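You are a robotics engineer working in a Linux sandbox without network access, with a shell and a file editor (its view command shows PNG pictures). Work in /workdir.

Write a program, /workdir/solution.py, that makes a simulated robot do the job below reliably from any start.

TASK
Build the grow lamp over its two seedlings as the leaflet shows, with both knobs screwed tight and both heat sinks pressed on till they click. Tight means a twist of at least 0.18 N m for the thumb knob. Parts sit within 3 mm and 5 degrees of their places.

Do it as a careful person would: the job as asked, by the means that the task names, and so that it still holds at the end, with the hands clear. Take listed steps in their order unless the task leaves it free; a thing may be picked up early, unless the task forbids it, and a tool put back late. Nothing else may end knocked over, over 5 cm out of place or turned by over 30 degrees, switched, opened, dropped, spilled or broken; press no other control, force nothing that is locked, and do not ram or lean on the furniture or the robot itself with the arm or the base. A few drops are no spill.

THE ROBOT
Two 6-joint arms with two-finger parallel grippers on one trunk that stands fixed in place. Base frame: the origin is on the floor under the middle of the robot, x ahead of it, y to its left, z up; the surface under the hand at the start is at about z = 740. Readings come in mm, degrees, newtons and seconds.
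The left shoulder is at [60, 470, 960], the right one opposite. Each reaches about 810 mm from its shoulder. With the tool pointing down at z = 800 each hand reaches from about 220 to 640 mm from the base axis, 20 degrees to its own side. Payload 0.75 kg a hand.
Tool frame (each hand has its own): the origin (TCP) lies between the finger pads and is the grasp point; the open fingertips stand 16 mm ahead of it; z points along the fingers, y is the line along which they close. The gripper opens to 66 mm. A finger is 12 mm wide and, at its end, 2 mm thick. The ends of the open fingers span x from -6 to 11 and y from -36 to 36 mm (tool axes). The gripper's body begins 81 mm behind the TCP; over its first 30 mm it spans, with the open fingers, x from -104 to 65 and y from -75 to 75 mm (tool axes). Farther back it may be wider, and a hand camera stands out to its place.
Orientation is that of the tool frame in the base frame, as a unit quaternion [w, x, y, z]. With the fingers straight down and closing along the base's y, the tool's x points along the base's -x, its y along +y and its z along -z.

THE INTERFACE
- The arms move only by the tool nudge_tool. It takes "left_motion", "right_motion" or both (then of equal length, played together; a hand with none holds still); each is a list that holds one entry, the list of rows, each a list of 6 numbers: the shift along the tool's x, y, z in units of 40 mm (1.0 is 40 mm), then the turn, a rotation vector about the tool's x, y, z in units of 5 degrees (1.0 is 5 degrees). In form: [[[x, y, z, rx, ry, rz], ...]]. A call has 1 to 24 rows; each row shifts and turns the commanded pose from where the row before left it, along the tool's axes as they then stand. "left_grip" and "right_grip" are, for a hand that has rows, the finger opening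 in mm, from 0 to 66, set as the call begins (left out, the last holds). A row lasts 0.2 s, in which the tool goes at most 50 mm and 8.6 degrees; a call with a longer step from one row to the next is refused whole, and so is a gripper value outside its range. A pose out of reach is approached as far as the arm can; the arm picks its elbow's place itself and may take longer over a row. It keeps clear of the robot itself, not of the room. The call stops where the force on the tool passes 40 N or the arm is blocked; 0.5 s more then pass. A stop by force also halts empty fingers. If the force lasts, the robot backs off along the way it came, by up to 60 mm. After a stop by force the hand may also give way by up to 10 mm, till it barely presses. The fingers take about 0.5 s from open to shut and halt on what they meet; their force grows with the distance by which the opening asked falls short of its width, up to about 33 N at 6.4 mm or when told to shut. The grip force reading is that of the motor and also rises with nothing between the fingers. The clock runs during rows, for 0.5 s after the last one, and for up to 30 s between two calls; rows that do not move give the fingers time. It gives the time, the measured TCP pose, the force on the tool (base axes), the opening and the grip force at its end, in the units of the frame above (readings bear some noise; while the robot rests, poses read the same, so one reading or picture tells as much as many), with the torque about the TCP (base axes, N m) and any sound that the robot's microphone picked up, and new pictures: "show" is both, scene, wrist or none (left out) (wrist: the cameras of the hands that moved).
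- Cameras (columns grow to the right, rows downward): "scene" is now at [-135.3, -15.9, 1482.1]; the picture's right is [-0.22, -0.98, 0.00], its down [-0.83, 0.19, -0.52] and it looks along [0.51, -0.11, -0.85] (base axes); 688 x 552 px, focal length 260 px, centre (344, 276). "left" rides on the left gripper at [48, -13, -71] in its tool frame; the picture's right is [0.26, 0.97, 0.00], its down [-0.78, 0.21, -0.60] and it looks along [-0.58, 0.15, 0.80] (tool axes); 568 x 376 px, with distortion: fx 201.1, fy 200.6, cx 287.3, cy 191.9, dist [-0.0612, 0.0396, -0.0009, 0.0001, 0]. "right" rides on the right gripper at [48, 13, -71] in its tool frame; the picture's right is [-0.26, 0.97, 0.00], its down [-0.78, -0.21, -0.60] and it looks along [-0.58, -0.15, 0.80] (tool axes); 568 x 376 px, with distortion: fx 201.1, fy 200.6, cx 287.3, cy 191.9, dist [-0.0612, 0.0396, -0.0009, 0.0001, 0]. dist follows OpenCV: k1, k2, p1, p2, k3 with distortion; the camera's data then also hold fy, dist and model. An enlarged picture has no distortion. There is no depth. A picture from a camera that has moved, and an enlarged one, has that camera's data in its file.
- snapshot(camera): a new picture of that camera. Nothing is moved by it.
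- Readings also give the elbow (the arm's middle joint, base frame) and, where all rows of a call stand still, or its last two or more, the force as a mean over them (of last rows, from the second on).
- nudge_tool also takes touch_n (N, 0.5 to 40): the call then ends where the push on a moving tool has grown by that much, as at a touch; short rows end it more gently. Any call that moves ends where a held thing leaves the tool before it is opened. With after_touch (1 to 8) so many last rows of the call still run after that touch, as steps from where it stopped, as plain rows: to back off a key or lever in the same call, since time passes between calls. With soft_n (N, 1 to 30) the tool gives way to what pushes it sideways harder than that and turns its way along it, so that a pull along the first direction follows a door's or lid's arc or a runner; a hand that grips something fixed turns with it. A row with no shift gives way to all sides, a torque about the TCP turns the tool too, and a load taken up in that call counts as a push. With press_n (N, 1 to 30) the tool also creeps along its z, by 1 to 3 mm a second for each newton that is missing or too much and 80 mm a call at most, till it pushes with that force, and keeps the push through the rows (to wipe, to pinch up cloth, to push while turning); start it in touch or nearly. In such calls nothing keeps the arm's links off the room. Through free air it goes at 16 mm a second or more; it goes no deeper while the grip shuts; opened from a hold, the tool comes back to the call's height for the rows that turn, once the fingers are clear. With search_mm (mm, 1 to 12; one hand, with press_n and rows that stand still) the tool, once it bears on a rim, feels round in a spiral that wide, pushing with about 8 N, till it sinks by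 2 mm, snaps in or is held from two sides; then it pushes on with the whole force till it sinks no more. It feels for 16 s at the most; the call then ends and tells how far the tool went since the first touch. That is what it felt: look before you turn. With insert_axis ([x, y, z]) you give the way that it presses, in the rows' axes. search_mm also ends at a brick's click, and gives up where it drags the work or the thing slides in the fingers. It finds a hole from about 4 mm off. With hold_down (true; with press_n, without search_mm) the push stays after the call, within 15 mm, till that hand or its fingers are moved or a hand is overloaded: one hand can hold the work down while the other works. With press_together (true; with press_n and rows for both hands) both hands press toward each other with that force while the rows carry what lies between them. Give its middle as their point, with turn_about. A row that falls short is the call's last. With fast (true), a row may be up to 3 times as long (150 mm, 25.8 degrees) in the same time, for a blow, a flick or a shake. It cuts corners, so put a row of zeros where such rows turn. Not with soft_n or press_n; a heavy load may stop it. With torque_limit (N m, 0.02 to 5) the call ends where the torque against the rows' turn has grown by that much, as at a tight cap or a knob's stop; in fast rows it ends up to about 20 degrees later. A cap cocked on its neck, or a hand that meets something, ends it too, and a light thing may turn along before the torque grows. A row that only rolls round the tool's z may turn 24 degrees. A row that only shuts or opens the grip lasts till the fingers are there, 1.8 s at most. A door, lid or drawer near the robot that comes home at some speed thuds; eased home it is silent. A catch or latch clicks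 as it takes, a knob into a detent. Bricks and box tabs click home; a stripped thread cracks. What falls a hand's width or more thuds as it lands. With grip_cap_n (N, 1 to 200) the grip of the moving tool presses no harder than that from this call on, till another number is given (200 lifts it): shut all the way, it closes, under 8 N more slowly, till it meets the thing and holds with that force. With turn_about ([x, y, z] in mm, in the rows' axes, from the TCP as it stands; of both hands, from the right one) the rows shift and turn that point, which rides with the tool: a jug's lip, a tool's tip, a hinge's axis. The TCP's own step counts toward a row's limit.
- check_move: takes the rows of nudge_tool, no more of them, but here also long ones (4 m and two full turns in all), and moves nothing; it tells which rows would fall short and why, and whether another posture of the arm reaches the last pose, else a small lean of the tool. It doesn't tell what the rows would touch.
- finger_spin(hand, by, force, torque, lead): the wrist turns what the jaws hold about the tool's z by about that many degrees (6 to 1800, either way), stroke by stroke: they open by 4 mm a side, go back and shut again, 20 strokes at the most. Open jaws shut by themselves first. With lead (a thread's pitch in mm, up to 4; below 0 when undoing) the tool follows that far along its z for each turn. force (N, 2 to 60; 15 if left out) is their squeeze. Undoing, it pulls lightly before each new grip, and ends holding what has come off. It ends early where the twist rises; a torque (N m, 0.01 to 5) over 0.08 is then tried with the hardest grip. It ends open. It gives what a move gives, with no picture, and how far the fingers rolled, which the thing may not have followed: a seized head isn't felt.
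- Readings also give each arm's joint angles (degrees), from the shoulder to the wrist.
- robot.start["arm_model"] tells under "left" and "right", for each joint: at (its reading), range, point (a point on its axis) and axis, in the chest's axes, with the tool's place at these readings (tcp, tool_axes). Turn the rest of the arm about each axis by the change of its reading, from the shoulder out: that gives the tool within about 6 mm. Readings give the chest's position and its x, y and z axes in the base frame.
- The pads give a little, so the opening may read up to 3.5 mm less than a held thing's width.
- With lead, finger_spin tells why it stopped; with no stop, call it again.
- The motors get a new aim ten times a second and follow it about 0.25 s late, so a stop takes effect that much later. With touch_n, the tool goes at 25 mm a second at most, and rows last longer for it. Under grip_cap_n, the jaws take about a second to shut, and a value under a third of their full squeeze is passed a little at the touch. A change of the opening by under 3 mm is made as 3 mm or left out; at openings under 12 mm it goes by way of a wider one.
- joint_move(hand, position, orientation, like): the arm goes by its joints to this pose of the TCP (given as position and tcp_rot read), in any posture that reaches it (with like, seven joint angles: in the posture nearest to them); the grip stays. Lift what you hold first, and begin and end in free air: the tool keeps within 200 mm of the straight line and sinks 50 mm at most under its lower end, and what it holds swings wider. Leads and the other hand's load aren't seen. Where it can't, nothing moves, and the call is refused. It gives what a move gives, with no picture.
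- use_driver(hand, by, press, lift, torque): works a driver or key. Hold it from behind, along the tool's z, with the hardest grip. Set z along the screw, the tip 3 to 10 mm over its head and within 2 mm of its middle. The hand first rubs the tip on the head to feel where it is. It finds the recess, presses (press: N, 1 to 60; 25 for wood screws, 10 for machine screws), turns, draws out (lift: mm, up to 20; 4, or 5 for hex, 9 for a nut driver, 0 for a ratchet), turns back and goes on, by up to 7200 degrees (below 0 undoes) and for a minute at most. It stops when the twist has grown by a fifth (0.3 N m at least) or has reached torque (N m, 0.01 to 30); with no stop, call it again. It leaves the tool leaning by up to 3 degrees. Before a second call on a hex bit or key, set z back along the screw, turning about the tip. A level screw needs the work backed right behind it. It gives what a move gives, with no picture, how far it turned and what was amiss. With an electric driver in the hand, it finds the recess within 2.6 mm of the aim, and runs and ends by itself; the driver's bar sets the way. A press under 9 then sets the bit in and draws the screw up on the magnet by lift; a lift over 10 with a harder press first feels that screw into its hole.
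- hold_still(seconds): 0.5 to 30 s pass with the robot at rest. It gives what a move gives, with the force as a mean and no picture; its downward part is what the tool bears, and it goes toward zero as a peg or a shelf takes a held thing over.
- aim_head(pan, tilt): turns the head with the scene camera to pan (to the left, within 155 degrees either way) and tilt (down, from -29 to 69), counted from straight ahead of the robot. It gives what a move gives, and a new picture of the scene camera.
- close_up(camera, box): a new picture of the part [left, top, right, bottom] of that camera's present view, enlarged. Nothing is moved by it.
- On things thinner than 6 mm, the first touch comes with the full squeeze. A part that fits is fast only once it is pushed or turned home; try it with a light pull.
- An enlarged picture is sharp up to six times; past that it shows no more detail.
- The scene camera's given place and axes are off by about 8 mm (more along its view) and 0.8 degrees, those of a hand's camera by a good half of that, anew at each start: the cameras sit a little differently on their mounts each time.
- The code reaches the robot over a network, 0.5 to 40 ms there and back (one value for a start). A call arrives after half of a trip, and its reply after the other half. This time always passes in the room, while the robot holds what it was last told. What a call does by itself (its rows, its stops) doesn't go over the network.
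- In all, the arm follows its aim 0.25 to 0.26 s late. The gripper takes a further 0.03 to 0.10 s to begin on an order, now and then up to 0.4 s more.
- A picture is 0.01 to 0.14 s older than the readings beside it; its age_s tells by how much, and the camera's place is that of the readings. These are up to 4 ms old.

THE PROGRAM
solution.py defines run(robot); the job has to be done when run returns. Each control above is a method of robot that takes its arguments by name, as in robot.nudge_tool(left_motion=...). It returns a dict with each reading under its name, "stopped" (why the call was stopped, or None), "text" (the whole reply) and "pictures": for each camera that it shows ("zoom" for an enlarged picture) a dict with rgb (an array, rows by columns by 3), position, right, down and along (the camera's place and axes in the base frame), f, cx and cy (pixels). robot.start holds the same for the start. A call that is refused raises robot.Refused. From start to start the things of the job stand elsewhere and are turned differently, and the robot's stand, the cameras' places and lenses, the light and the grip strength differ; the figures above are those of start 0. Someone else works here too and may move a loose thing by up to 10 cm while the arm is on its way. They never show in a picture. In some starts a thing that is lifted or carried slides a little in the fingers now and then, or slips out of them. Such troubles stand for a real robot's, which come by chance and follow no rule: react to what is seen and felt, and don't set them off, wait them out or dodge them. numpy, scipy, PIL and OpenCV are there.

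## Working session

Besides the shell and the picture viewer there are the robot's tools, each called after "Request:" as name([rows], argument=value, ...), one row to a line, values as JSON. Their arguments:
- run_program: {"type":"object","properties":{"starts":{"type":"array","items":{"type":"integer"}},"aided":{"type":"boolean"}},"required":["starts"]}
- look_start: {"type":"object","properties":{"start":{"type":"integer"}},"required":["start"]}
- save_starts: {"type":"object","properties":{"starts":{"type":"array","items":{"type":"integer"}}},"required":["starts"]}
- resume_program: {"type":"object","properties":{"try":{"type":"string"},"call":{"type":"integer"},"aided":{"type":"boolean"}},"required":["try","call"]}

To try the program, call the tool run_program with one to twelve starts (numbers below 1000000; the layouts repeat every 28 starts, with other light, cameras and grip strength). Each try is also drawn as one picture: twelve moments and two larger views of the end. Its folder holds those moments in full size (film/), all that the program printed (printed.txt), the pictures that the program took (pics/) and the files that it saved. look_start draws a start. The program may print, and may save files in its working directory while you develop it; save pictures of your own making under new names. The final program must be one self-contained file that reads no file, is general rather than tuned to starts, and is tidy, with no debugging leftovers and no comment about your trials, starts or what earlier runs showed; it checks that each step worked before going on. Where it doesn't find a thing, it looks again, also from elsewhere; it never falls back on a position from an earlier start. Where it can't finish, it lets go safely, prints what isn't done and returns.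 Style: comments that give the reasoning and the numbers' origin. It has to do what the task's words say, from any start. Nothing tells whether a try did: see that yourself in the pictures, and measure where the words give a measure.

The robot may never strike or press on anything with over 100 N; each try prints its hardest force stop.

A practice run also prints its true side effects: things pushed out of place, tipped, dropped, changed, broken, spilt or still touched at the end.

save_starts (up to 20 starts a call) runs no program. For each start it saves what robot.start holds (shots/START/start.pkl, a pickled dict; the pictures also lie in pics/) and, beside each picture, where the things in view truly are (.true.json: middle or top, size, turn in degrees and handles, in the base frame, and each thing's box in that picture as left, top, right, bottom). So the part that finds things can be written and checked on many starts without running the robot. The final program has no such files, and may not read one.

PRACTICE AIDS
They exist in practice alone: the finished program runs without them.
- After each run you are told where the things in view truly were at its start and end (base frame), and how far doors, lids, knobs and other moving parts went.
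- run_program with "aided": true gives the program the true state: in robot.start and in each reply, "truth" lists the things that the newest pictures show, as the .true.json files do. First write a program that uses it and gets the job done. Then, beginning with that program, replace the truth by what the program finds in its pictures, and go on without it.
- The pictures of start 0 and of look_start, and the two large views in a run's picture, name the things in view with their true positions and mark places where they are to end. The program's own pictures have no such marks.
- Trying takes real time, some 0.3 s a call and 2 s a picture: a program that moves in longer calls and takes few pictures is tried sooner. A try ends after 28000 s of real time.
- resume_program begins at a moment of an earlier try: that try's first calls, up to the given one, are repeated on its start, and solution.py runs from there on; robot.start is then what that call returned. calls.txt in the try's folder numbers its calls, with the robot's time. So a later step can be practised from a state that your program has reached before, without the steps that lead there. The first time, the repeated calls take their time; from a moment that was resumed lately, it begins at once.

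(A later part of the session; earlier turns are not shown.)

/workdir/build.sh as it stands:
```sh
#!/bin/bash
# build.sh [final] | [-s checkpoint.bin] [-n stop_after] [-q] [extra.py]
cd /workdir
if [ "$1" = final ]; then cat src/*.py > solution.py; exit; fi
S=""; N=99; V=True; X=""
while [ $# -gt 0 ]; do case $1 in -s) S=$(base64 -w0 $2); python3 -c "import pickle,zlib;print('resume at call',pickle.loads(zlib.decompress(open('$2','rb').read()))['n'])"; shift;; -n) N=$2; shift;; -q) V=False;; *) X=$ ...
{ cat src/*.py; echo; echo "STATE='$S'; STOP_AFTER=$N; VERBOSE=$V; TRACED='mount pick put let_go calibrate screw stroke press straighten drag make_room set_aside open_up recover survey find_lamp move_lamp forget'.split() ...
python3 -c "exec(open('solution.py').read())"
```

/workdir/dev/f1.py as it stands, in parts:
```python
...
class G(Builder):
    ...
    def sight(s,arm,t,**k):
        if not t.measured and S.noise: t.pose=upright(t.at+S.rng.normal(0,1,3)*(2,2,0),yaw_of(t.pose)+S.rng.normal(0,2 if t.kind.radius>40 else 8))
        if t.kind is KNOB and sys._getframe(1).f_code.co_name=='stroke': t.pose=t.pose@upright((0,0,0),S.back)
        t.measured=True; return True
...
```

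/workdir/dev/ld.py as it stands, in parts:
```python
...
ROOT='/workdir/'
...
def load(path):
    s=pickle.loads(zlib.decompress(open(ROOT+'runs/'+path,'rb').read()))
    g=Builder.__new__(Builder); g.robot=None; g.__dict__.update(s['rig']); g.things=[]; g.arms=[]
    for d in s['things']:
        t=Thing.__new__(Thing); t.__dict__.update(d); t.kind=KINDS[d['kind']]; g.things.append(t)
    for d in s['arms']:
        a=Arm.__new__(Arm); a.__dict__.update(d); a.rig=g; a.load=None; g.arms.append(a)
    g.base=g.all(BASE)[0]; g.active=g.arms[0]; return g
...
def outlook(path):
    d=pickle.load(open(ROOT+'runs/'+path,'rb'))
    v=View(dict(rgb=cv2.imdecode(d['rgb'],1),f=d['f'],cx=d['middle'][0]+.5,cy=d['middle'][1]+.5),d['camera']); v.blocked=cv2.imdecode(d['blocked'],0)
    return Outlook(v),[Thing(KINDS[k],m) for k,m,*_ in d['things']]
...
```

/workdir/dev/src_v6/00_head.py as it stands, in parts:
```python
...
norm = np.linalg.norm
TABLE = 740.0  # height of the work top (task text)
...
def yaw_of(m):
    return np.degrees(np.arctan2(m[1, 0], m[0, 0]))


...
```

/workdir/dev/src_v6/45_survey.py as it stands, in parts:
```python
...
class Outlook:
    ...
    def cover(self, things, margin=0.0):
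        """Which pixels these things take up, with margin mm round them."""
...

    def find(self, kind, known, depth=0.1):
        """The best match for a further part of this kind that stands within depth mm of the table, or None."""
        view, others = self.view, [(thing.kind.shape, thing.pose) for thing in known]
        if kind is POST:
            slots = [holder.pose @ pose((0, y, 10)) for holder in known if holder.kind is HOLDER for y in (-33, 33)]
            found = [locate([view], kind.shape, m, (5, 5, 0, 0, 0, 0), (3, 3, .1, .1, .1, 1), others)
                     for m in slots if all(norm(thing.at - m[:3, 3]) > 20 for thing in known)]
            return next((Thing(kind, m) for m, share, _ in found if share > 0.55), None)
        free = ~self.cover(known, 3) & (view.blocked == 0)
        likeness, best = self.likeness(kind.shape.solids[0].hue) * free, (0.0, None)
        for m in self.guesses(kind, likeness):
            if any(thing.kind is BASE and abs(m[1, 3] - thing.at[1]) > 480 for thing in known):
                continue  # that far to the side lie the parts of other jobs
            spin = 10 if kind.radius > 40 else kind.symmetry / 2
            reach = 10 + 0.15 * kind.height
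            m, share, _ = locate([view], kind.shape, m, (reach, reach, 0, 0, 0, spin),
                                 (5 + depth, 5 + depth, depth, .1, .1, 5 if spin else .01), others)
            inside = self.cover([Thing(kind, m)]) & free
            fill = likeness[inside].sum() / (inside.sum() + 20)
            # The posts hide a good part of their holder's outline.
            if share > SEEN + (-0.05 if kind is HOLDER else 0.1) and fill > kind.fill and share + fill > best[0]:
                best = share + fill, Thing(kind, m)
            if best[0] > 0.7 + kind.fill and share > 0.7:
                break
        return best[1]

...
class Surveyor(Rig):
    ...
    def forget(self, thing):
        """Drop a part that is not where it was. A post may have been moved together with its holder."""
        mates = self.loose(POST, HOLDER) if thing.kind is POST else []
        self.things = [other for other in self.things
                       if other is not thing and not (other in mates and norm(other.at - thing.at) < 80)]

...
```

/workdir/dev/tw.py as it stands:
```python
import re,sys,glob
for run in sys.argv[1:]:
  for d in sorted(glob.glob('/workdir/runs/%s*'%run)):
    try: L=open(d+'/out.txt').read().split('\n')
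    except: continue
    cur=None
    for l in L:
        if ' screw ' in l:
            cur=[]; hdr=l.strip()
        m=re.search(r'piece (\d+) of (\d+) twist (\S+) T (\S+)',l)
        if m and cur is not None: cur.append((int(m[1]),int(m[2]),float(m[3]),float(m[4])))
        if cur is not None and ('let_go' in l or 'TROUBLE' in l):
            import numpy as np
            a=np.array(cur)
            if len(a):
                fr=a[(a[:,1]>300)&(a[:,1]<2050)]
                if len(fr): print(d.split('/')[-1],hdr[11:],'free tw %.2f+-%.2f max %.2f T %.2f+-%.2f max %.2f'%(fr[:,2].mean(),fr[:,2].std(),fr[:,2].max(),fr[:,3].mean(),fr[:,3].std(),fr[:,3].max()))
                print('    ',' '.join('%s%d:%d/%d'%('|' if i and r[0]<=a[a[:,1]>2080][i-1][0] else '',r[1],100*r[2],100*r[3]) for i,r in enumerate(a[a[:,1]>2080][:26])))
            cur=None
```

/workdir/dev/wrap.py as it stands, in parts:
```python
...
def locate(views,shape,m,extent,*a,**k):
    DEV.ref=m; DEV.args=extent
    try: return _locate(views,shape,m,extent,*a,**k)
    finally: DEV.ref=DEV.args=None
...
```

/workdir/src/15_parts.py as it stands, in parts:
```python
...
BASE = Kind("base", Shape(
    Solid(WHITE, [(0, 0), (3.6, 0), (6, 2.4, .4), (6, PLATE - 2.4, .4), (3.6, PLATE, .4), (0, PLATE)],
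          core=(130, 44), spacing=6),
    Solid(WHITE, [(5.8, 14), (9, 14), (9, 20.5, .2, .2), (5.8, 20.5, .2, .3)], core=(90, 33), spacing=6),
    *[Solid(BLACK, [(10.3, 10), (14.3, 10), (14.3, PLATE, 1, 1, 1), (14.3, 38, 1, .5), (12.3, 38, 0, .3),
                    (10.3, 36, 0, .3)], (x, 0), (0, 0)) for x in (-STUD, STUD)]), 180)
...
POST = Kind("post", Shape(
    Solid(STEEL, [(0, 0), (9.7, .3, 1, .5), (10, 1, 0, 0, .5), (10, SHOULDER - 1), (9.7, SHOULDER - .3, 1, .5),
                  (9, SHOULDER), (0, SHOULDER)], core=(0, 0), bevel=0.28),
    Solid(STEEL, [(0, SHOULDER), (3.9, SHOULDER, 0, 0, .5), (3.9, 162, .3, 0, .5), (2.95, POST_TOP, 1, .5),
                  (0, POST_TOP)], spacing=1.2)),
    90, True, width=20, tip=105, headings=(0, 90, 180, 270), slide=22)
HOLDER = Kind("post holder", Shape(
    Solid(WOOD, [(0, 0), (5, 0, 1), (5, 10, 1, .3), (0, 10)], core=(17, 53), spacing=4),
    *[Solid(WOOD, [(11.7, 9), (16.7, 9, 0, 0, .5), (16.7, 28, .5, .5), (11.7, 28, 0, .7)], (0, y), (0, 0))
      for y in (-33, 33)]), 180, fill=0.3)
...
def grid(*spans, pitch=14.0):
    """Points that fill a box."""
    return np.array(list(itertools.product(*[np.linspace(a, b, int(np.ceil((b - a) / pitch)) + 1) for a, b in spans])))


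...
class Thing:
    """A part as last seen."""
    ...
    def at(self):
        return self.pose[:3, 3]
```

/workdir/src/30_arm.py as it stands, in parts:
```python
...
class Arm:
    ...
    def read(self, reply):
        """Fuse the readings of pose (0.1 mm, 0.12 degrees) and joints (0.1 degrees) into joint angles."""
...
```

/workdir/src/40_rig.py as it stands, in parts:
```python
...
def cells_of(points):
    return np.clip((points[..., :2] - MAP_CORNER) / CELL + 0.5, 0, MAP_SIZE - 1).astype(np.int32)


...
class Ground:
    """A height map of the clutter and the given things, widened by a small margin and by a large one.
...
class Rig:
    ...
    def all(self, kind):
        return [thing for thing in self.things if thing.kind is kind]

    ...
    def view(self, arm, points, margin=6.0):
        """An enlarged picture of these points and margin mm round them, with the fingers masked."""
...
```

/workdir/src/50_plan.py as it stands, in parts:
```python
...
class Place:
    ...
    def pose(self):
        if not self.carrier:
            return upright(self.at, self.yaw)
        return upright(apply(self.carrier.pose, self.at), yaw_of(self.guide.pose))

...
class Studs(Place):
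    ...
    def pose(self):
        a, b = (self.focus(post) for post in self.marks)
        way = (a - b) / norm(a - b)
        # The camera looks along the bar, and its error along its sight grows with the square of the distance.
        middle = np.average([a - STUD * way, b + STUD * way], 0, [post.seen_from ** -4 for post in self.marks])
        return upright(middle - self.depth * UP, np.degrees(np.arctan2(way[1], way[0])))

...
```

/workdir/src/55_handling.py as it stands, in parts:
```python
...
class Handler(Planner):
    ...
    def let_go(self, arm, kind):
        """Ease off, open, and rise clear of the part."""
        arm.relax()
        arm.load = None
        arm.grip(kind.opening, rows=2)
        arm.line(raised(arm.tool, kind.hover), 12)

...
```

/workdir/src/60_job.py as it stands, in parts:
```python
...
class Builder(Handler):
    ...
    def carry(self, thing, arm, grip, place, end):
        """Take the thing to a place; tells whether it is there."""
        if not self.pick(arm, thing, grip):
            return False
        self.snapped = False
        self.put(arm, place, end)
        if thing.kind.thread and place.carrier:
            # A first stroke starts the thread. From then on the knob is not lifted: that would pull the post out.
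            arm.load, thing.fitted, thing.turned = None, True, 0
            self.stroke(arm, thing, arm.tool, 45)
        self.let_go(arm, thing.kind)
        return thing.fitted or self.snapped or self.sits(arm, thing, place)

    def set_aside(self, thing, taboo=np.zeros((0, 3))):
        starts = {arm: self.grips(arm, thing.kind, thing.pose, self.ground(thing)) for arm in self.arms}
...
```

```bash
cd /workdir; ls runs/028_start12 runs/028_start12/film; cat runs/028_start12/printed.txt | cut -c1-300 | head; sed -n '/CHECKPOINT 1 /,/left the tool/p' runs/028_start12/out.txt | cut -c1-160 | head -30; cat > dev/st.py <<'E'
exec(open('/workdir/dev/ld.py').read())
ims=[cv2.imdecode(pickle.load(open(ROOT+'runs/'+p,'rb'))['rgb'],1)[...,::-1] for p in sys.argv[1:]]
ims=[cv2.resize(im,(1400,int(1400*im.shape[0]/im.shape[1]))) if len(ims)==1 else cv2.resize(im,(1000,int(1000*im.shape[0]/im.shape[1]))) for im in ims]
cv2.imwrite(ROOT+'pics/a.png',np.vstack(ims))
E
python3 dev/st.py 028_start12/stock_1.pkl 028_start12/stock_4.pkl
```

```text
runs/028_start12:
calls.txt
clutter.png
cp_0.bin
cp_1.bin
cp_2.bin
film
film.png
first.pkl
fits.pkl
log.pkl
out.txt
pics
printed.txt
solution.py
stock_1.pkl
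stock_10.pkl
stock_11.pkl
stock_12.pkl
stock_13.pkl
stock_14.pkl
stock_15.pkl
stock_16.pkl
stock_17.pkl
stock_18.pkl
stock_19.pkl
stock_2.pkl
stock_20.pkl
stock_21.pkl
stock_22.pkl
stock_23.pkl
stock_24.pkl
stock_25.pkl
stock_26.pkl
stock_27.pkl
stock_28.pkl
stock_29.pkl
stock_3.pkl
stock_30.pkl
stock_31.pkl
stock_32.pkl
stock_33.pkl
stock_34.pkl
stock_35.pkl
stock_36.pkl
stock_37.pkl
stock_38.pkl
stock_39.pkl
stock_4.pkl
stock_40.pkl
stock_41.pkl
stock_42.pkl
stock_43.pkl
stock_44.pkl
stock_45.pkl
stock_46.pkl
stock_47.pkl
stock_48.pkl
stock_49.pkl
stock_5.pkl
stock_50.pkl
stock_51.pkl
stock_52.pkl
stock_53.pkl
stock_6.pkl
stock_7.pkl
stock_8.pkl
stock_9.pkl

runs/028_start12/film:
00_0s.png
01_29s.png
02_71s.png
03_102s.png
04_129s.png
05_156s.png
06_206s.png
07_259s.png
08_317s.png
09_398s.png
10_497s.png
11_579s.png
Mishap: the pot slipped out of the fingers
Mishap: no loose pot is to be seen
Mishap: no loose pot is to be seen
Mishap: no loose pot is to be seen
Mishap: no loose pot is to be seen
doubts [] fitted 3
FAILED Trouble('no loose pot is to be seen')
  73   131 CHECKPOINT 1 call 73
  73   131 make_room (bar[625  56 740]) (pot[504   8 757],pot[501 112 757],post[505 -58 754],post[499 178 754]) (post[612 252 750],post[546 262 750],pot[523 333
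  73   131   drag bar[625  56 740] L ([619.5 109.4 761. ],[610.1 112.8 761. ],[600.7 116.3 761. ])
  75   135     fit#49 bar 0.93 [624.84  56.58 739.33] yaw 92.5 tilt 0.1 d [ 1.   0.3 -0.7 -0.  -0.  -0. ]
  79   142     glide 4 err [1.3 1.  2.3] [-0.1 -0.2 -0.1]
  80   143     line z765.0 err [0.9 1.8 1.2] [0.  0.  0.3] F [-11.0, 7.9, 4.2] 0.0
  81   144     line z761.0 err [2.3 1.7 4.3] [-0.2 -0.5  0.4] F [0.7, 0.1, 3.5] 0.0
  82   145     line z761.0 err [1.7 1.5 2.1] [-0.3 -0.5  0.4] F [2.3, -1.5, 2.6] 0.0
  83   147     line z761.0 err [-1.6 -0.8 -1.5] [-0.1  0.1  0.2] F [13.7, -9.3, -3.1] 0.0
  84   148     line z761.0 err [-2.3 -1.7 -3.8] [-0.   0.3  0.1] F [-12.7, 7.6, 2.6] 0.0
  85   149     line z781.8 err [-6.2 -1.8 -9.6] [0.7 1.2 0.2] F [3.7, -1.6, -5.1] 0.0
  85   149     forget bar[625  57 739]
  85   149     survey [600.41 117.27 761.05]
  93   156       stock#3 gone () new (bar[615  62 740]) missing ()
  93   156 mount pot place[499 113 757]
  93   156   plan pot[523 333 740] place[499 113 757] -> (4.34,L,(150,0,0),place[499 113 757],(225,0,0))
  93   156   plan pot[364 296 740] place[499 113 757] -> (0.12,L,(330,0,0),place[499 113 757],(225,0,0))
  93   156   pick L pot[364 296 740] (330,0,0)
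  95   161     fit#50 pot 0.76 [364.72 296.48 739.96] yaw 0.0 tilt 0.0 d [ 0.8  0.3 -0.   0.   0.  -0. ]
  96   163     glide 1 err [-0.2  1.1 -1. ] [ 0.1 -0.  -0. ]
  97   165     line z793.0 err [-1.2  0.6 -0.7] [0.2 0.1 0.2] F [1.9, -1.0, 2.9] 65.7
  98   166     line z789.0 err [-1.1  0.5 -1. ] [0.3 0.2 0.3] F [-1.0, 0.4, 3.7] 65.7
  99   168     grip (0, 15, 4) 51.5 12.9
 100   170     line z817.3 err [ 0.3  0.1 -2.2] [ 0.2  0.3 -0.1] F [1.2, 0.2, -7.2] 51.5
 100   170   put L place[499 113 757] (225,0,0)
 101   173     !! nudge_tool stopped in row 7 (left hand): the held thing left the tool; the commanded pose is now the measured one ['heard: thud, thud']
```

View /workdir/pics/a.png

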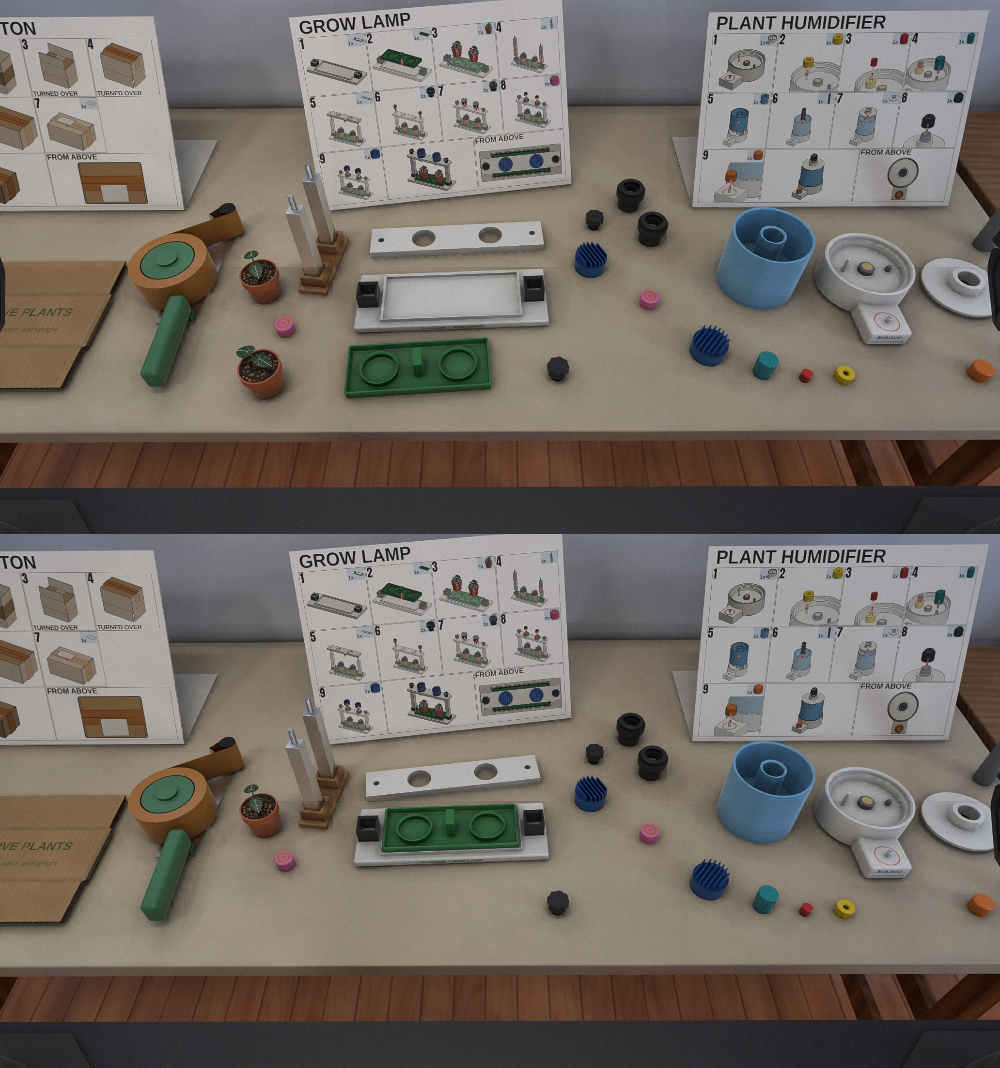

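```bash
cd /workdir; cat > dev/p1.py <<'E'
exec(open('/workdir/dev/ld.py').read())
ims=[]
for p in sys.argv[1:]:
    o,T=outlook(p); known=[t for t in T if t.kind is not POST]
    im=o.view.rgb[...,::-1].copy(); nb=~o.bare&~o.cover(known,3); im[nb]=im[nb]*.5+(0,0,120)
    ims.append(cv2.resize(im,(1000,int(1000*im.shape[0]/im.shape[1]))))
cv2.imwrite(ROOT+'pics/a.png',np.vstack(ims))
E
export OMP_NUM_THREADS=1; grep -h "stock#" runs/028_start13/out.txt runs/027_start20/out.txt | cut -c1-150 | head -8; python3 dev/p1.py 028_start20/stock_3.pkl 028_start13/stock_3.pkl
```

```text
   9     8 stock#1 gone () new (saucer[ 297 -103  740],bar[564 -89 740],post holder[528 149 740],post[562 151 750],post[496 148 750],pot[420 140 740],
  48    88 stock#2 gone () new (saucer[310 -96 740],bar[578 -77 740],post holder[536 160 740],post[569 163 750],post[503 159 750],pot[428 149 740],pot
 182   298       stock#3 gone () new () missing (post)
 184   303       stock#4 gone () new () missing (post)
 187   312       stock#5 gone () new () missing (post)
 189   315       stock#6 gone () new () missing (post)
 193   324       stock#7 gone () new () missing (post)
 196   329       stock#8 gone () new () missing (post)
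```

View /workdir/pics/a.png

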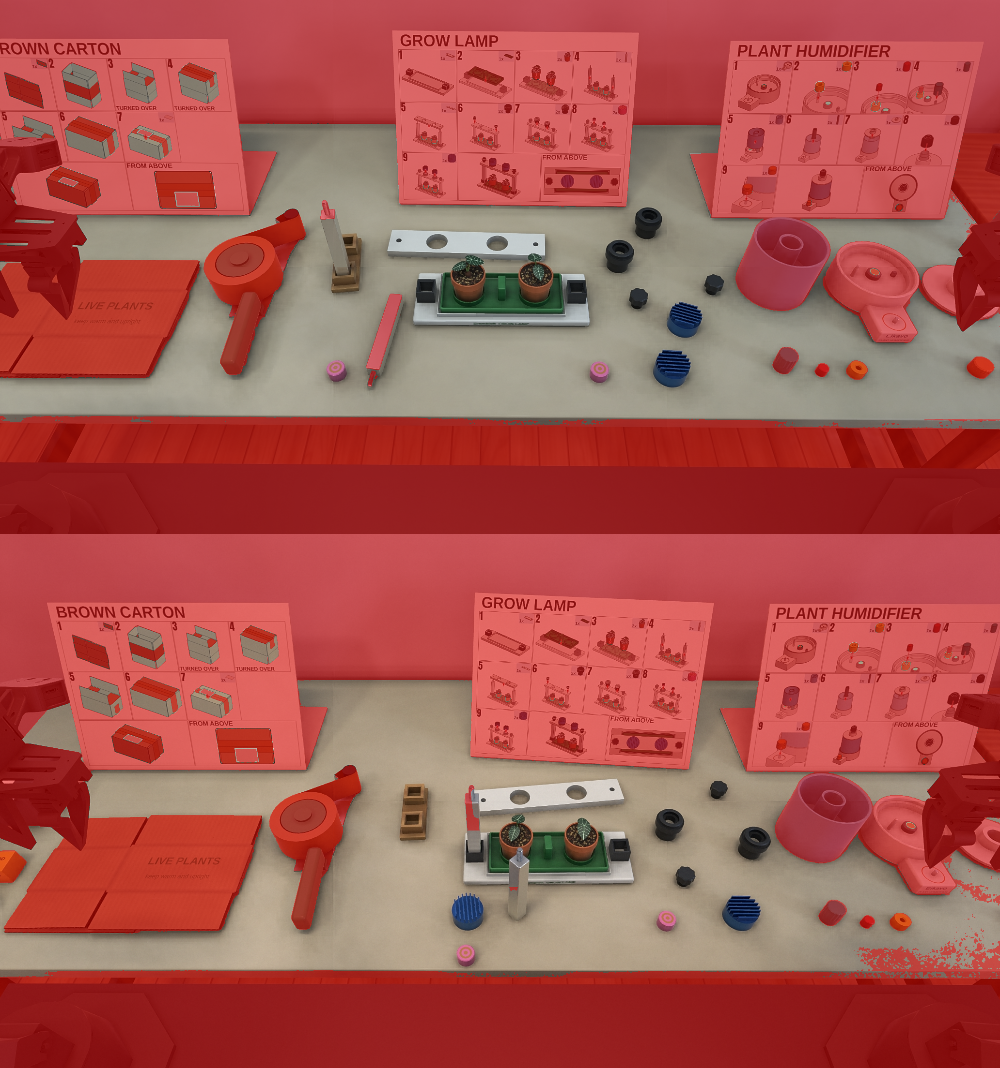

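```bash
cd /workdir; cat > dev/p2.py <<'E'
exec(open('/workdir/dev/ld.py').read())
for p in sys.argv[1:]:
    o,T=outlook(p); known=[t for t in T]; others=[(t.kind.shape,t.pose) for t in known]; t0=time.time(); R=[]
    base=[t for t in T if t.kind is BASE][0]
    for spot in grid((base.at[0]-150,base.at[0]+150),(base.at[1]-300,base.at[1]+300),(TABLE,TABLE),pitch=100):
        m,share,_=locate([o.view],POST.shape,pose(spot),(55,55,0,0,0,45),(5,5,.1,.1,.1,5),others)
        R.append((share,m))
    R.sort(key=lambda r:-r[0])
    print(p,'%.0fs'%(time.time()-t0),' '.join('%.2f%s%d'%(s,m[:2,3].round().astype(int),yaw_of(m)) for s,m in R[:4]),flush=True)
E
export OMP_NUM_THREADS=1; python3 dev/p2.py 028_start13/stock_{3,4,5,6,7}.pkl > /tmp/a.txt & python3 dev/p2.py 028_start13/stock_{8,9,10,11,12}.pkl 028_start20/stock_3.pkl > /tmp/b.txt; wait; cat /tmp/a.txt /tmp/b.txt
```

```text
028_start13/stock_3.pkl 19s 0.86[443  50]9 0.83[337 -20]34 0.82[337 -20]-37 0.72[450  50]0
028_start13/stock_4.pkl 5s 0.84[454  64]0 0.65[319  48]-22 0.65[338 -20]3 0.65[338 -20]3
028_start13/stock_5.pkl 5s 0.72[462  48]13 0.70[459  48]-14 0.65[ 596 -388]-45 0.63[ 239 -217]-11
028_start13/stock_6.pkl 3s 0.34[333  72]-27 0.30[475 265]-10 0.29[264 121]10 0.28[370 278]15
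028_start13/stock_7.pkl 4s 0.38[228 267]-2 0.36[486 284]0 0.31[400 278]-45 0.31[350 159]33
028_start13/stock_8.pkl 4s 0.57[460  87]-11 0.52[ 461 -125]2 0.47[ 606 -114]33 0.47[ 461 -125]2
028_start13/stock_9.pkl 6s 0.59[ 498 -273]-34 0.50[477 129]30 0.50[ 595 -388]-33 0.36[576 -15]-43
028_start13/stock_10.pkl 4s 0.61[459  55]11 0.44[467  -8]-22 0.39[454 109]4 0.30[483 271]39
028_start13/stock_11.pkl 4s 0.41[447  88]-11 0.41[535 201]-23 0.39[478  22]-26 0.38[414 283]16
028_start13/stock_12.pkl 5s 0.69[ 596 -388]22 0.64[ 250 -315]34 0.48[ 312 -349]22 0.47[ 309 -372]10
028_start20/stock_3.pkl 22s 0.93[537 275]10 0.92[542 277]5 0.91[543 276]1 0.91[543 276]1
```

```bash
cd /workdir; python3 - <<'E'
def sub(f,a,b,n=1):
    s=open(f).read(); assert s.count(a)>=1,(f,a); assert n!=1 or s.count(a)==1,(f,a,s.count(a)); open(f,'w').write(s.replace(a,b))
f='src/45_survey.py'
s=open(f).read()
a=s.index("    def find(self, kind, known"); b=s.index("        free = ~self.cover(known, 3)")
s=s[:a]+'''    def find_post(self, known):
        """A further post, by its edges alone: in a slot of its holder, or else anywhere on the bare table."""
        others, taken = [(thing.kind.shape, thing.pose) for thing in known], Ground(TABLE, known).near > TABLE
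        for holder in (thing for thing in known if thing.kind is HOLDER):
            for m in (holder.pose @ pose((0, y, 10)) for y in (-33, 33)):
                if all(norm(thing.at - m[:3, 3]) > 20 for thing in known):
                    m, share, _ = locate([self.view], POST.shape, m, (5, 5, 0, 0, 0, 0), (3, 3, .1, .1, .1, 1), others)
                    if share > 0.55:
                        return Thing(POST, m)
            for spot in known[0].at + grid((-150, 150), (-300, 300), (0, 0), pitch=100):
                m, share, _ = locate([self.view], POST.shape, pose(spot), (55, 55, 0, 0, 0, 45), (5, 5, .1, .1, .1, 5),
                                     others)
                if share > 0.75 and not taken[tuple(cells_of(m[:3, 3]))]:
                    return Thing(POST, m)
        return None

    def find(self, kind, known, depth=0.1):
        """The best match for a further part of this kind that stands within depth mm of the table, or None."""
        if kind is POST:
            return self.find_post(known)
        view, others = self.view, [(thing.kind.shape, thing.pose) for thing in known]
'''+s[b:]
open(f,'w').write(s)
f='src/60_job.py'
sub(f,'''            self.let_go(arm, thing.kind)
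            self.forget(thing)
''','''            self.let_go(arm, thing.kind)
            if not self.sight(arm, thing, sink=6, tilt=3):
                self.forget(thing)
''')
E
cat > dev/p3.py <<'E'
exec(open('/workdir/dev/ld.py').read())
for p in sys.argv[1:]:
    o,T=outlook(p); t0=time.time(); t=o.find(POST,T); print(p,t and t.at,'%.0fs'%(time.time()-t0))
E
export OMP_NUM_THREADS=1; python3 dev/p3.py 028_start13/stock_{3,4,5}.pkl 028_start20/stock_3.pkl; ./build.sh
```

```text
028_start13/stock_3.pkl [337.2 -19.8 740.1] 3s
028_start13/stock_4.pkl None 5s
028_start13/stock_5.pkl None 6s
028_start20/stock_3.pkl None 19s
```

Request:
run_program(starts=[44,45,46,47])

```text
start 44: the program ran to its end; ended at 1361 s after 779 calls; force stops 0; side effects: none; picture: runs/029_start44/film.png
truly, at the start (base frame, mm): lamp base middle [434.0, 55.0, 759.0], turned -88.0 degrees; pot saucer middle [307.0, 78.0, 757.0], turned -84.0 degrees; lamp bar middle [562.0, 79.0, 747.0], turned -89.0 degrees; square post middle [569.0, 264.0, 832.0], turned -80.0 degrees; seedling pot middle [321.0, 331.0, 780.0], turned 137.0 degrees; lamp shade middle [590.0, -289.0, 762.0], turned 139.0 degrees; light module middle [493.0, 298.0, 749.0], turned -63.0 degrees; square post middle [634.0, 276.0, 832.0], turned -80.0 degrees; seedling pot middle [408.0, 258.0, 780.0], turned -172.0 degrees; lamp shade middle [408.0, -144.0, 762.0], turned 21.0 degrees; light module middle [293.0, -161.0, 749.0], turned -61.0 degrees; thumb knob middle [566.0, -149.0, 753.0], turned 100.0 degrees; heat sink middle [445.0, -230.0, 755.0], turned 165.0 degrees; thumb knob middle [353.0, -241.0, 753.0], turned -43.0 degrees; heat sink middle [338.0, -68.0, 755.0], turned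 89.0 degrees; filter cartridge middle [325.0, -352.0, 756.0], turned 90.0 degrees
truly, at the end (base frame, mm): lamp base middle [434.0, 55.0, 759.0], turned -88.0 degrees; pot saucer middle [434.0, 55.0, 771.0], turned -88.0 degrees; lamp bar middle [434.0, 54.0, 901.0], turned -88.0 degrees; square post middle [429.0, 173.0, 836.0], turned -88.0 degrees; seedling pot middle [433.0, 107.0, 798.0], turned 125.0 degrees; lamp shade middle [437.0, 2.0, 904.0], turned -99.0 degrees; light module middle [433.0, 107.0, 928.0], turned -31.0 degrees; square post middle [438.0, -63.0, 836.0], turned -179.0 degrees; seedling pot middle [437.0, 2.0, 798.0], turned 160.0 degrees; lamp shade middle [433.0, 107.0, 904.0], turned 53.0 degrees; thumb knob middle [438.0, -63.0, 921.0], turned 105.0 degrees; heat sink middle [437.0, 2.0, 935.0], turned -88.0 degrees; thumb knob middle [429.0, 173.0, 921.0], turned 12.0 degrees; heat sink middle [433.0, 107.0, 935.0], turned -88.0 degrees; float ring middle [315.0, -455.0, 747.0], turned 90.0 degrees; float keeper middle [315.0, -405.0, 747.0], turned 90.0 degrees
truly, parts that move: brown carton right bottom flap turns from 90 (shut) to 0 (open) degrees: -0 at the start, -0 to -0 on the way, -0 at the end
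doubts [] fitted 15

start 45: the program ran to its end; ended at 1235 s after 726 calls; force stops 0; side effects: none; picture: runs/029_start45/film.png
truly, at the start (base frame, mm): lamp base middle [455.0, 27.0, 759.0], turned -89.0 degrees; pot saucer middle [317.0, 40.0, 757.0], turned -79.0 degrees; lamp bar middle [555.0, 10.0, 747.0], turned -90.0 degrees; square post middle [550.0, 197.0, 832.0], turned -88.0 degrees; seedling pot middle [364.0, 228.0, 780.0], turned -16.0 degrees; lamp shade middle [580.0, -219.0, 762.0], turned 77.0 degrees; light module middle [552.0, 288.0, 749.0], turned 178.0 degrees; square post middle [616.0, 199.0, 832.0], turned -88.0 degrees; seedling pot middle [629.0, 281.0, 780.0], turned -35.0 degrees; lamp shade middle [455.0, -280.0, 762.0], turned 43.0 degrees; light module middle [510.0, -174.0, 749.0], turned 127.0 degrees; thumb knob middle [599.0, -330.0, 753.0], turned -153.0 degrees; heat sink middle [333.0, -123.0, 755.0], turned 85.0 degrees; thumb knob middle [412.0, -202.0, 753.0], turned 107.0 degrees; heat sink middle [323.0, -251.0, 755.0], turned -104.0 degrees; filter cartridge middle [325.0, -402.0, 756.0], turned 90.0 degrees
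truly, at the end (base frame, mm): lamp base middle [455.0, 27.0, 759.0], turned -89.0 degrees; pot saucer middle [455.0, 26.0, 771.0], turned -89.0 degrees; lamp bar middle [455.0, 28.0, 901.0], turned -89.0 degrees; square post middle [452.0, 145.0, 836.0], turned -90.0 degrees; seedling pot middle [454.0, 78.0, 798.0], turned -15.0 degrees; lamp shade middle [454.0, 79.0, 904.0], turned 107.0 degrees; light module middle [454.0, 79.0, 928.0], turned 163.0 degrees; square post middle [457.0, -91.0, 836.0], turned 180.0 degrees; seedling pot middle [457.0, -26.0, 798.0], turned -66.0 degrees; lamp shade middle [456.0, -25.0, 904.0], turned 74.0 degrees; light module middle [456.0, -25.0, 928.0], turned 113.0 degrees; thumb knob middle [457.0, -91.0, 921.0], turned 144.0 degrees; heat sink middle [454.0, 79.0, 935.0], turned 91.0 degrees; thumb knob middle [452.0, 145.0, 921.0], turned -167.0 degrees; heat sink middle [456.0, -25.0, 935.0], turned -88.0 degrees; float keeper middle [315.0, -455.0, 747.0], turned 90.0 degrees
truly, parts that move: brown carton right bottom flap turns from 90 (shut) to 0 (open) degrees: -0 at the start, -0 to -0 on the way, -0 at the end
doubts [] fitted 15

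start 46: the program ran to its end; ended at 1317 s after 780 calls; force stops 0; side effects: none; picture: runs/029_start46/film.png
truly, at the start (base frame, mm): lamp base middle [456.0, 19.0, 759.0], turned -93.0 degrees; pot saucer middle [320.0, -22.0, 757.0], turned -79.0 degrees; lamp bar middle [571.0, 71.0, 747.0], turned -88.0 degrees; square post middle [519.0, 250.0, 832.0], turned -92.0 degrees; seedling pot middle [334.0, 268.0, 780.0], turned 3.0 degrees; lamp shade middle [611.0, -201.0, 762.0], turned 115.0 degrees; light module middle [296.0, 183.0, 749.0], turned 142.0 degrees; square post middle [585.0, 247.0, 832.0], turned -92.0 degrees; seedling pot middle [417.0, 254.0, 780.0], turned -149.0 degrees; lamp shade middle [697.0, -280.0, 762.0], turned -109.0 degrees; light module middle [338.0, -313.0, 749.0], turned -140.0 degrees; thumb knob middle [491.0, -218.0, 753.0], turned -102.0 degrees; heat sink middle [399.0, -180.0, 755.0], turned -37.0 degrees; thumb knob middle [586.0, -287.0, 753.0], turned -19.0 degrees; heat sink middle [307.0, -220.0, 755.0], turned -153.0 degrees; filter cartridge middle [325.0, -402.0, 756.0], turned 90.0 degrees
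truly, at the end (base frame, mm): lamp base middle [456.0, 19.0, 759.0], turned -93.0 degrees; pot saucer middle [457.0, 18.0, 771.0], turned -93.0 degrees; lamp bar middle [456.0, 19.0, 901.0], turned -93.0 degrees; square post middle [463.0, 136.0, 836.0], turned -94.0 degrees; seedling pot middle [461.0, 70.0, 798.0], turned -16.0 degrees; lamp shade middle [459.0, 72.0, 904.0], turned 140.0 degrees; light module middle [460.0, 71.0, 928.0], turned 138.0 degrees; square post middle [450.0, -99.0, 836.0], turned -95.0 degrees; seedling pot middle [454.0, -34.0, 798.0], turned -152.0 degrees; lamp shade middle [454.0, -33.0, 904.0], turned -39.0 degrees; thumb knob middle [450.0, -99.0, 921.0], turned 174.0 degrees; heat sink middle [454.0, -33.0, 935.0], turned 86.0 degrees; thumb knob middle [463.0, 136.0, 921.0], turned 52.0 degrees; heat sink middle [459.0, 72.0, 935.0], turned -93.0 degrees; float ring middle [315.0, -505.0, 747.0], turned 90.0 degrees; float keeper middle [315.0, -455.0, 747.0], turned 90.0 degrees
truly, parts that move: brown carton right bottom flap turns from 90 (shut) to 0 (open) degrees: -0 at the start, -0 to -0 on the way, -0 at the end
doubts [] fitted 15

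start 47: the program ran to its end; ended at 1338 s after 787 calls; force stops 0; side effects: none; picture: runs/029_start47/film.png
truly, at the start (base frame, mm): lamp base middle [453.0, -25.0, 759.0], turned -86.0 degrees; pot saucer middle [310.0, -60.0, 757.0], turned -94.0 degrees; lamp bar middle [574.0, -27.0, 747.0], turned -92.0 degrees; square post middle [585.0, 153.0, 832.0], turned -76.0 degrees; seedling pot middle [315.0, 208.0, 780.0], turned 57.0 degrees; lamp shade middle [353.0, -283.0, 762.0], turned -113.0 degrees; light module middle [418.0, 152.0, 749.0], turned -2.0 degrees; square post middle [650.0, 169.0, 832.0], turned -76.0 degrees; seedling pot middle [403.0, 239.0, 780.0], turned -75.0 degrees; lamp shade middle [541.0, -251.0, 762.0], turned 150.0 degrees; light module middle [315.0, -378.0, 749.0], turned -134.0 degrees; thumb knob middle [325.0, -204.0, 753.0], turned 75.0 degrees; heat sink middle [439.0, -279.0, 755.0], turned -103.0 degrees; thumb knob middle [583.0, -345.0, 753.0], turned 90.0 degrees; heat sink middle [480.0, -372.0, 755.0], turned -169.0 degrees; filter cartridge middle [325.0, -452.0, 756.0], turned 90.0 degrees
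truly, at the end (base frame, mm): lamp base middle [453.0, -25.0, 759.0], turned -86.0 degrees; pot saucer middle [454.0, -25.0, 771.0], turned -86.0 degrees; lamp bar middle [454.0, -25.0, 901.0], turned -86.0 degrees; square post middle [445.0, 93.0, 836.0], turned -176.0 degrees; seedling pot middle [450.0, 26.0, 798.0], turned 46.0 degrees; lamp shade middle [458.0, -78.0, 904.0], turned -94.0 degrees; light module middle [451.0, 27.0, 928.0], turned -13.0 degrees; square post middle [462.0, -143.0, 836.0], turned -177.0 degrees; seedling pot middle [459.0, -78.0, 798.0], turned -115.0 degrees; lamp shade middle [451.0, 27.0, 904.0], turned 169.0 degrees; thumb knob middle [445.0, 93.0, 921.0], turned 59.0 degrees; heat sink middle [458.0, -78.0, 935.0], turned -85.0 degrees; thumb knob middle [462.0, -143.0, 921.0], turned -67.0 degrees; heat sink middle [451.0, 27.0, 935.0], turned -86.0 degrees; filter cartridge middle [325.0, -452.0, 756.0], turned 90.0 degrees; float keeper middle [315.0, -505.0, 747.0], turned 90.0 degrees
truly, parts that move: brown carton right bottom flap turns from 90 (shut) to 0 (open) degrees: -0 at the start, -0 to -0 on the way, -0 at the end
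Mishap: the bar slipped out of the fingers
doubts [] fitted 15
```

```bash
cd /workdir; python3 dev/tw.py 029; grep -A75 -m1 "screw" runs/029_start44/out.txt | cut -c1-150 | tail -62; cat dev/sm.sh
```

```text
029_start44 crew knob[445 177 916] place[443 177 910] free tw 0.06+-0.03 max 0.14 T 0.05+-0.02 max 0.08
     2100:5/2 2145:7/6 2157:8/9 2169:14/20 2181:30/40 2193:18/31 |2205:25/30
029_start44 crew knob[454 -58 917] place[454 -59 910] free tw 0.01+-0.03 max 0.07 T 0.08+-0.03 max 0.13
     2085:4/10 |2145:11/2 2157:10/7 2169:21/21 2181:14/30 |2193:20/21
029_start45 crew knob[455 140 916] place[453 140 911] free tw 0.07+-0.03 max 0.10 T 0.05+-0.02 max 0.07
     2100:5/3 2145:7/6 2157:6/6 2169:11/18 2181:23/33 2193:20/28 |2205:27/38
029_start45 crew knob[455 -95 915] place[454 -96 910] free tw 0.04+-0.02 max 0.08 T 0.05+-0.02 max 0.10
     2100:5/9 2145:6/4 2157:6/4 2169:9/16 2181:19/28 2193:21/26 |2205:23/31
029_start46 crew knob[461 137 915] place[460 138 908] free tw 0.03+-0.03 max 0.07 T 0.04+-0.02 max 0.09
     2100:9/7 2145:2/2 2157:0/8 2169:19/21 2181:14/26 |2193:23/32
029_start46 crew knob[447 -98 916] place[444 -99 909] free tw 0.06+-0.02 max 0.10 T 0.06+-0.03 max 0.11
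     2100:4/9 2145:3/3 2157:6/10 2169:17/24 2181:24/28 |2193:15/21
029_start47 crew knob[450  93 916] place[449  94 910] free tw 0.04+-0.05 max 0.09 T 0.05+-0.02 max 0.10
     2100:12/6 2145:4/4 2157:13/8 2169:17/19 2181:24/33 2193:30/48 2205:30/42 |2217:36/47 2229:21/34 |2241:25/31
029_start47 crew knob[ 467 -140  916] place[ 467 -140  910] free tw 0.05+-0.03 max 0.10 T 0.05+-0.02 max 0.09
     2100:9/11 2145:12/2 2157:9/6 2169:20/22 2181:28/36 |2193:22/36 2205:28/49 |2217:31/39
 332   544       piece 135 of 420 twist 0.06 T 0.07 err [-0.1  0.1  2. ] 27.9
 333   548       piece 240 of 525 twist 0.05 T 0.07 err [ 0.5 -0.2  2.1] 27.9
 335   550     grip (42,) 41.7 0.0
 337   554   fit#102 knob 0.83 [443.05 177.14 913.74] yaw -115.9 tilt 0.5 d [-0.3  0.2  0.1 -0.5 -0.6  0.9]
 337   554   stroke L knob[443 177 914] [443.1 177.1 940.7] 240 20
 338   556     grip (0, 20, 4) 27.6 19.0
 339   562       piece 135 of 660 twist 0.02 T 0.02 err [ 0.1 -0.4 -0.5] 27.6
 340   566       piece 240 of 765 twist 0.03 T 0.07 err [ 0.5 -0.6 -0.4] 27.6
 342   568     grip (42,) 41.4 0.2
 344   572   fit#103 knob 0.81 [442.82 177.2  912.75] yaw 4.7 tilt 0.4 d [-0.2  0.1 -0.2 -0.3  0.7  0.6]
 344   572   stroke L knob[443 177 913] [442.8 177.2 939.7] 240 20
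 345   574     grip (0, 20, 4) 27.6 19.0
 346   580       piece 135 of 900 twist 0.07 T 0.04 err [-0.2 -0.2  0.3] 27.6
 347   584       piece 240 of 1005 twist 0.02 T 0.06 err [ 0.7 -0.6  0. ] 27.3
 349   586     grip (42,) 41.7 0.1
 351   590   fit#104 knob 0.87 [442.73 177.01 912.05] yaw 124.3 tilt 0.5 d [-0.1  0.2  0.1  0.8 -0.1 -0.4]
 351   590   stroke L knob[443 177 912] [442.7 177.  939.1] 240 20
 352   592     grip (0, 20, 4) 27.9 18.4
 353   598       piece 135 of 1140 twist 0.04 T 0.04 err [ 0.5 -1.  -1.2] 27.9
 354   602       piece 240 of 1245 twist 0.10 T 0.06 err [ 0.5 -0.6 -1.5] 27.9
 356   604     grip (42,) 41.7 0.1
 358   608   fit#105 knob 0.84 [442.63 177.04 911.04] yaw -114.7 tilt 0.4 d [ 0.  -0.1 -0.2 -0.5 -0.6  1. ]
 358   608   stroke L knob[443 177 911] [442.6 177.  938. ] 240 20
 359   610     grip (0, 20, 4) 27.6 19.0
 360   616       piece 135 of 1380 twist 0.14 T 0.06 err [ 0.9 -0.8  1.1] 27.6
 361   620       piece 240 of 1485 twist 0.07 T 0.07 err [ 1.  -0.8  1. ] 27.6
 363   622     grip (42,) 41.4 0.0
 365   626   fit#106 knob 0.82 [442.76 177.01 910.35] yaw 6.0 tilt 0.4 d [ 0.1 -0.   0.1 -0.2  0.7  0.8]
 365   626   stroke L knob[443 177 910] [442.8 177.  937.4] 240 20
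 366   629     grip (0, 20, 4) 27.6 18.0
 367   634       piece 135 of 1620 twist 0.06 T 0.06 err [ 0.4 -0.8 -1.3] 27.6
 368   638       piece 240 of 1725 twist 0.05 T 0.08 err [ 0.1 -0.7 -1.5] 27.6
 370   640     grip (42,) 41.7 0.1
 372   644   fit#107 knob 0.83 [442.84 176.86 909.67] yaw 126.3 tilt 0.4 d [-0.2  0.   0.1  0.7 -0.3  0.3]
 374   648   glide 2 err [ 0.8  0.8 -1. ] [0.3 0.  0.1]
 374   648   stroke L knob[443 177 910] [442.8 176.9 936.7] 240 20
 375   650     grip (0, 20, 4) 27.6 18.0
 376   655       piece 135 of 1860 twist 0.11 T 0.01 err [ 0.5  0.7 -4.2] 27.6
 377   659       piece 240 of 1965 twist 0.05 T 0.01 err [ 0.   0.1 -4.2] 27.6
 379   661     grip (42,) 41.7 0.0
 381   665   fit#108 knob 0.84 [442.82 177.01 908.76] yaw -112.9 tilt 0.5 d [-0.1 -0.1 -0.1 -0.6 -0.5  0.8]
 382   668   glide 1 err [-0.6 -0.7 -2.1] [ 0.   0.  -0.2]
 382   668   stroke L knob[443 177 909] [442.8 177.  935.8] 240 20
 383   670     grip (0, 20, 4) 27.6 19.2
 384   675       piece 135 of 2100 twist 0.05 T 0.02 err [ 1.   1.6 -3.9] 27.6
 385   677       piece 180 of 2145 twist 0.07 T 0.06 err [ 1.1  0.4 -3.8] 27.6
 386   679       piece 192 of 2157 twist 0.08 T 0.09 err [ 1.   0.2 -3.9] 27.6
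 387   679     fit#109 knob 0.84 [442.37 176.93 908.18] yaw 56.3 tilt 0.3 d [-0.3  0.3  0.1  0.1  0.2  1.2]
 388   682       piece 204 of 2169 twist 0.14 T 0.20 err [ 0.9  0.2 -3.9] 27.6
 389   682     fit#110 knob 0.82 [442.03 176.67 908.12] yaw 44.7 tilt 0.3 d [-0.5 -0.  -0.  -0.   0.   0.5]
 390   685       piece 216 of 2181 twist 0.30 T 0.40 err [ 1.1  0.2 -3.7] 27.6
 391   685     fit#111 knob 0.83 [442.42 177.11 908.28] yaw 35.2 tilt 0.3 d [ 0.5 -0.   0.2 -0.   0.   2.5]
 392   687       piece 228 of 2193 twist 0.18 T 0.31 err [ 1.1 -0.1 -3.9] 27.6
 393   687     fit#112 knob 0.82 [442.81 176.86 908.28] yaw 32.7 tilt 0.1 d [ 0.2 -0.5  0.   0.1  0.1  9.5]
 395   690     grip (42,) 41.7 0.1
 397   694   fit#113 knob 0.85 [442.79 177.34 907.98] yaw 34.1 tilt 0.6 d [ 0.2  0.4 -0.3  0.3  0.7  1.4]
 399   698   glide 2 err [ 0.6 -0.1 -1.4] [ 0.3  0.2 -0. ]
 399   698   stroke L knob[443 177 908] [442.8 177.3 935. ] 240 24
 400   699     grip (0, 24, 4) 27.6 19.7
 401   701       piece 12 of 2205 twist 0.25 T 0.30 err [ 1.3  0.1 -3.4] 27.6
 402   701     fit#114 knob 0.75 [441.92 177.8  908.01] yaw 33.1 tilt 0.4 d [-0.6  0.8  0.1 -0.2 -0.2 11. ]
 404   704     grip (42,) 41.4 0.1
#!/bin/bash
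# summary of taps per run
for r in "$@"; do echo "== $r"; awk '/ put /{printf "\n%s %s%s:",$1,$4,$NF} / mount /{printf "\n[%s]",$4} / tap /{printf " %.1f",$NF} /sits.*False/{printf " NOTSIT"} /TROUBLE|heard|!!/{sub(/^ *[0-9]+ +[0-9]+ +/,""); sub(/!! nudge_tool None ..heard: /,""); printf " <%s>",substr($0,1,50)}' /workdir/runs/$r/out.txt | tr -s ' ' | awk '/^\[/{k=$0;next}NF{printf "%s%s; ",k,$0;k=""}' | cut -c1-${W:-1100}; echo; done
```

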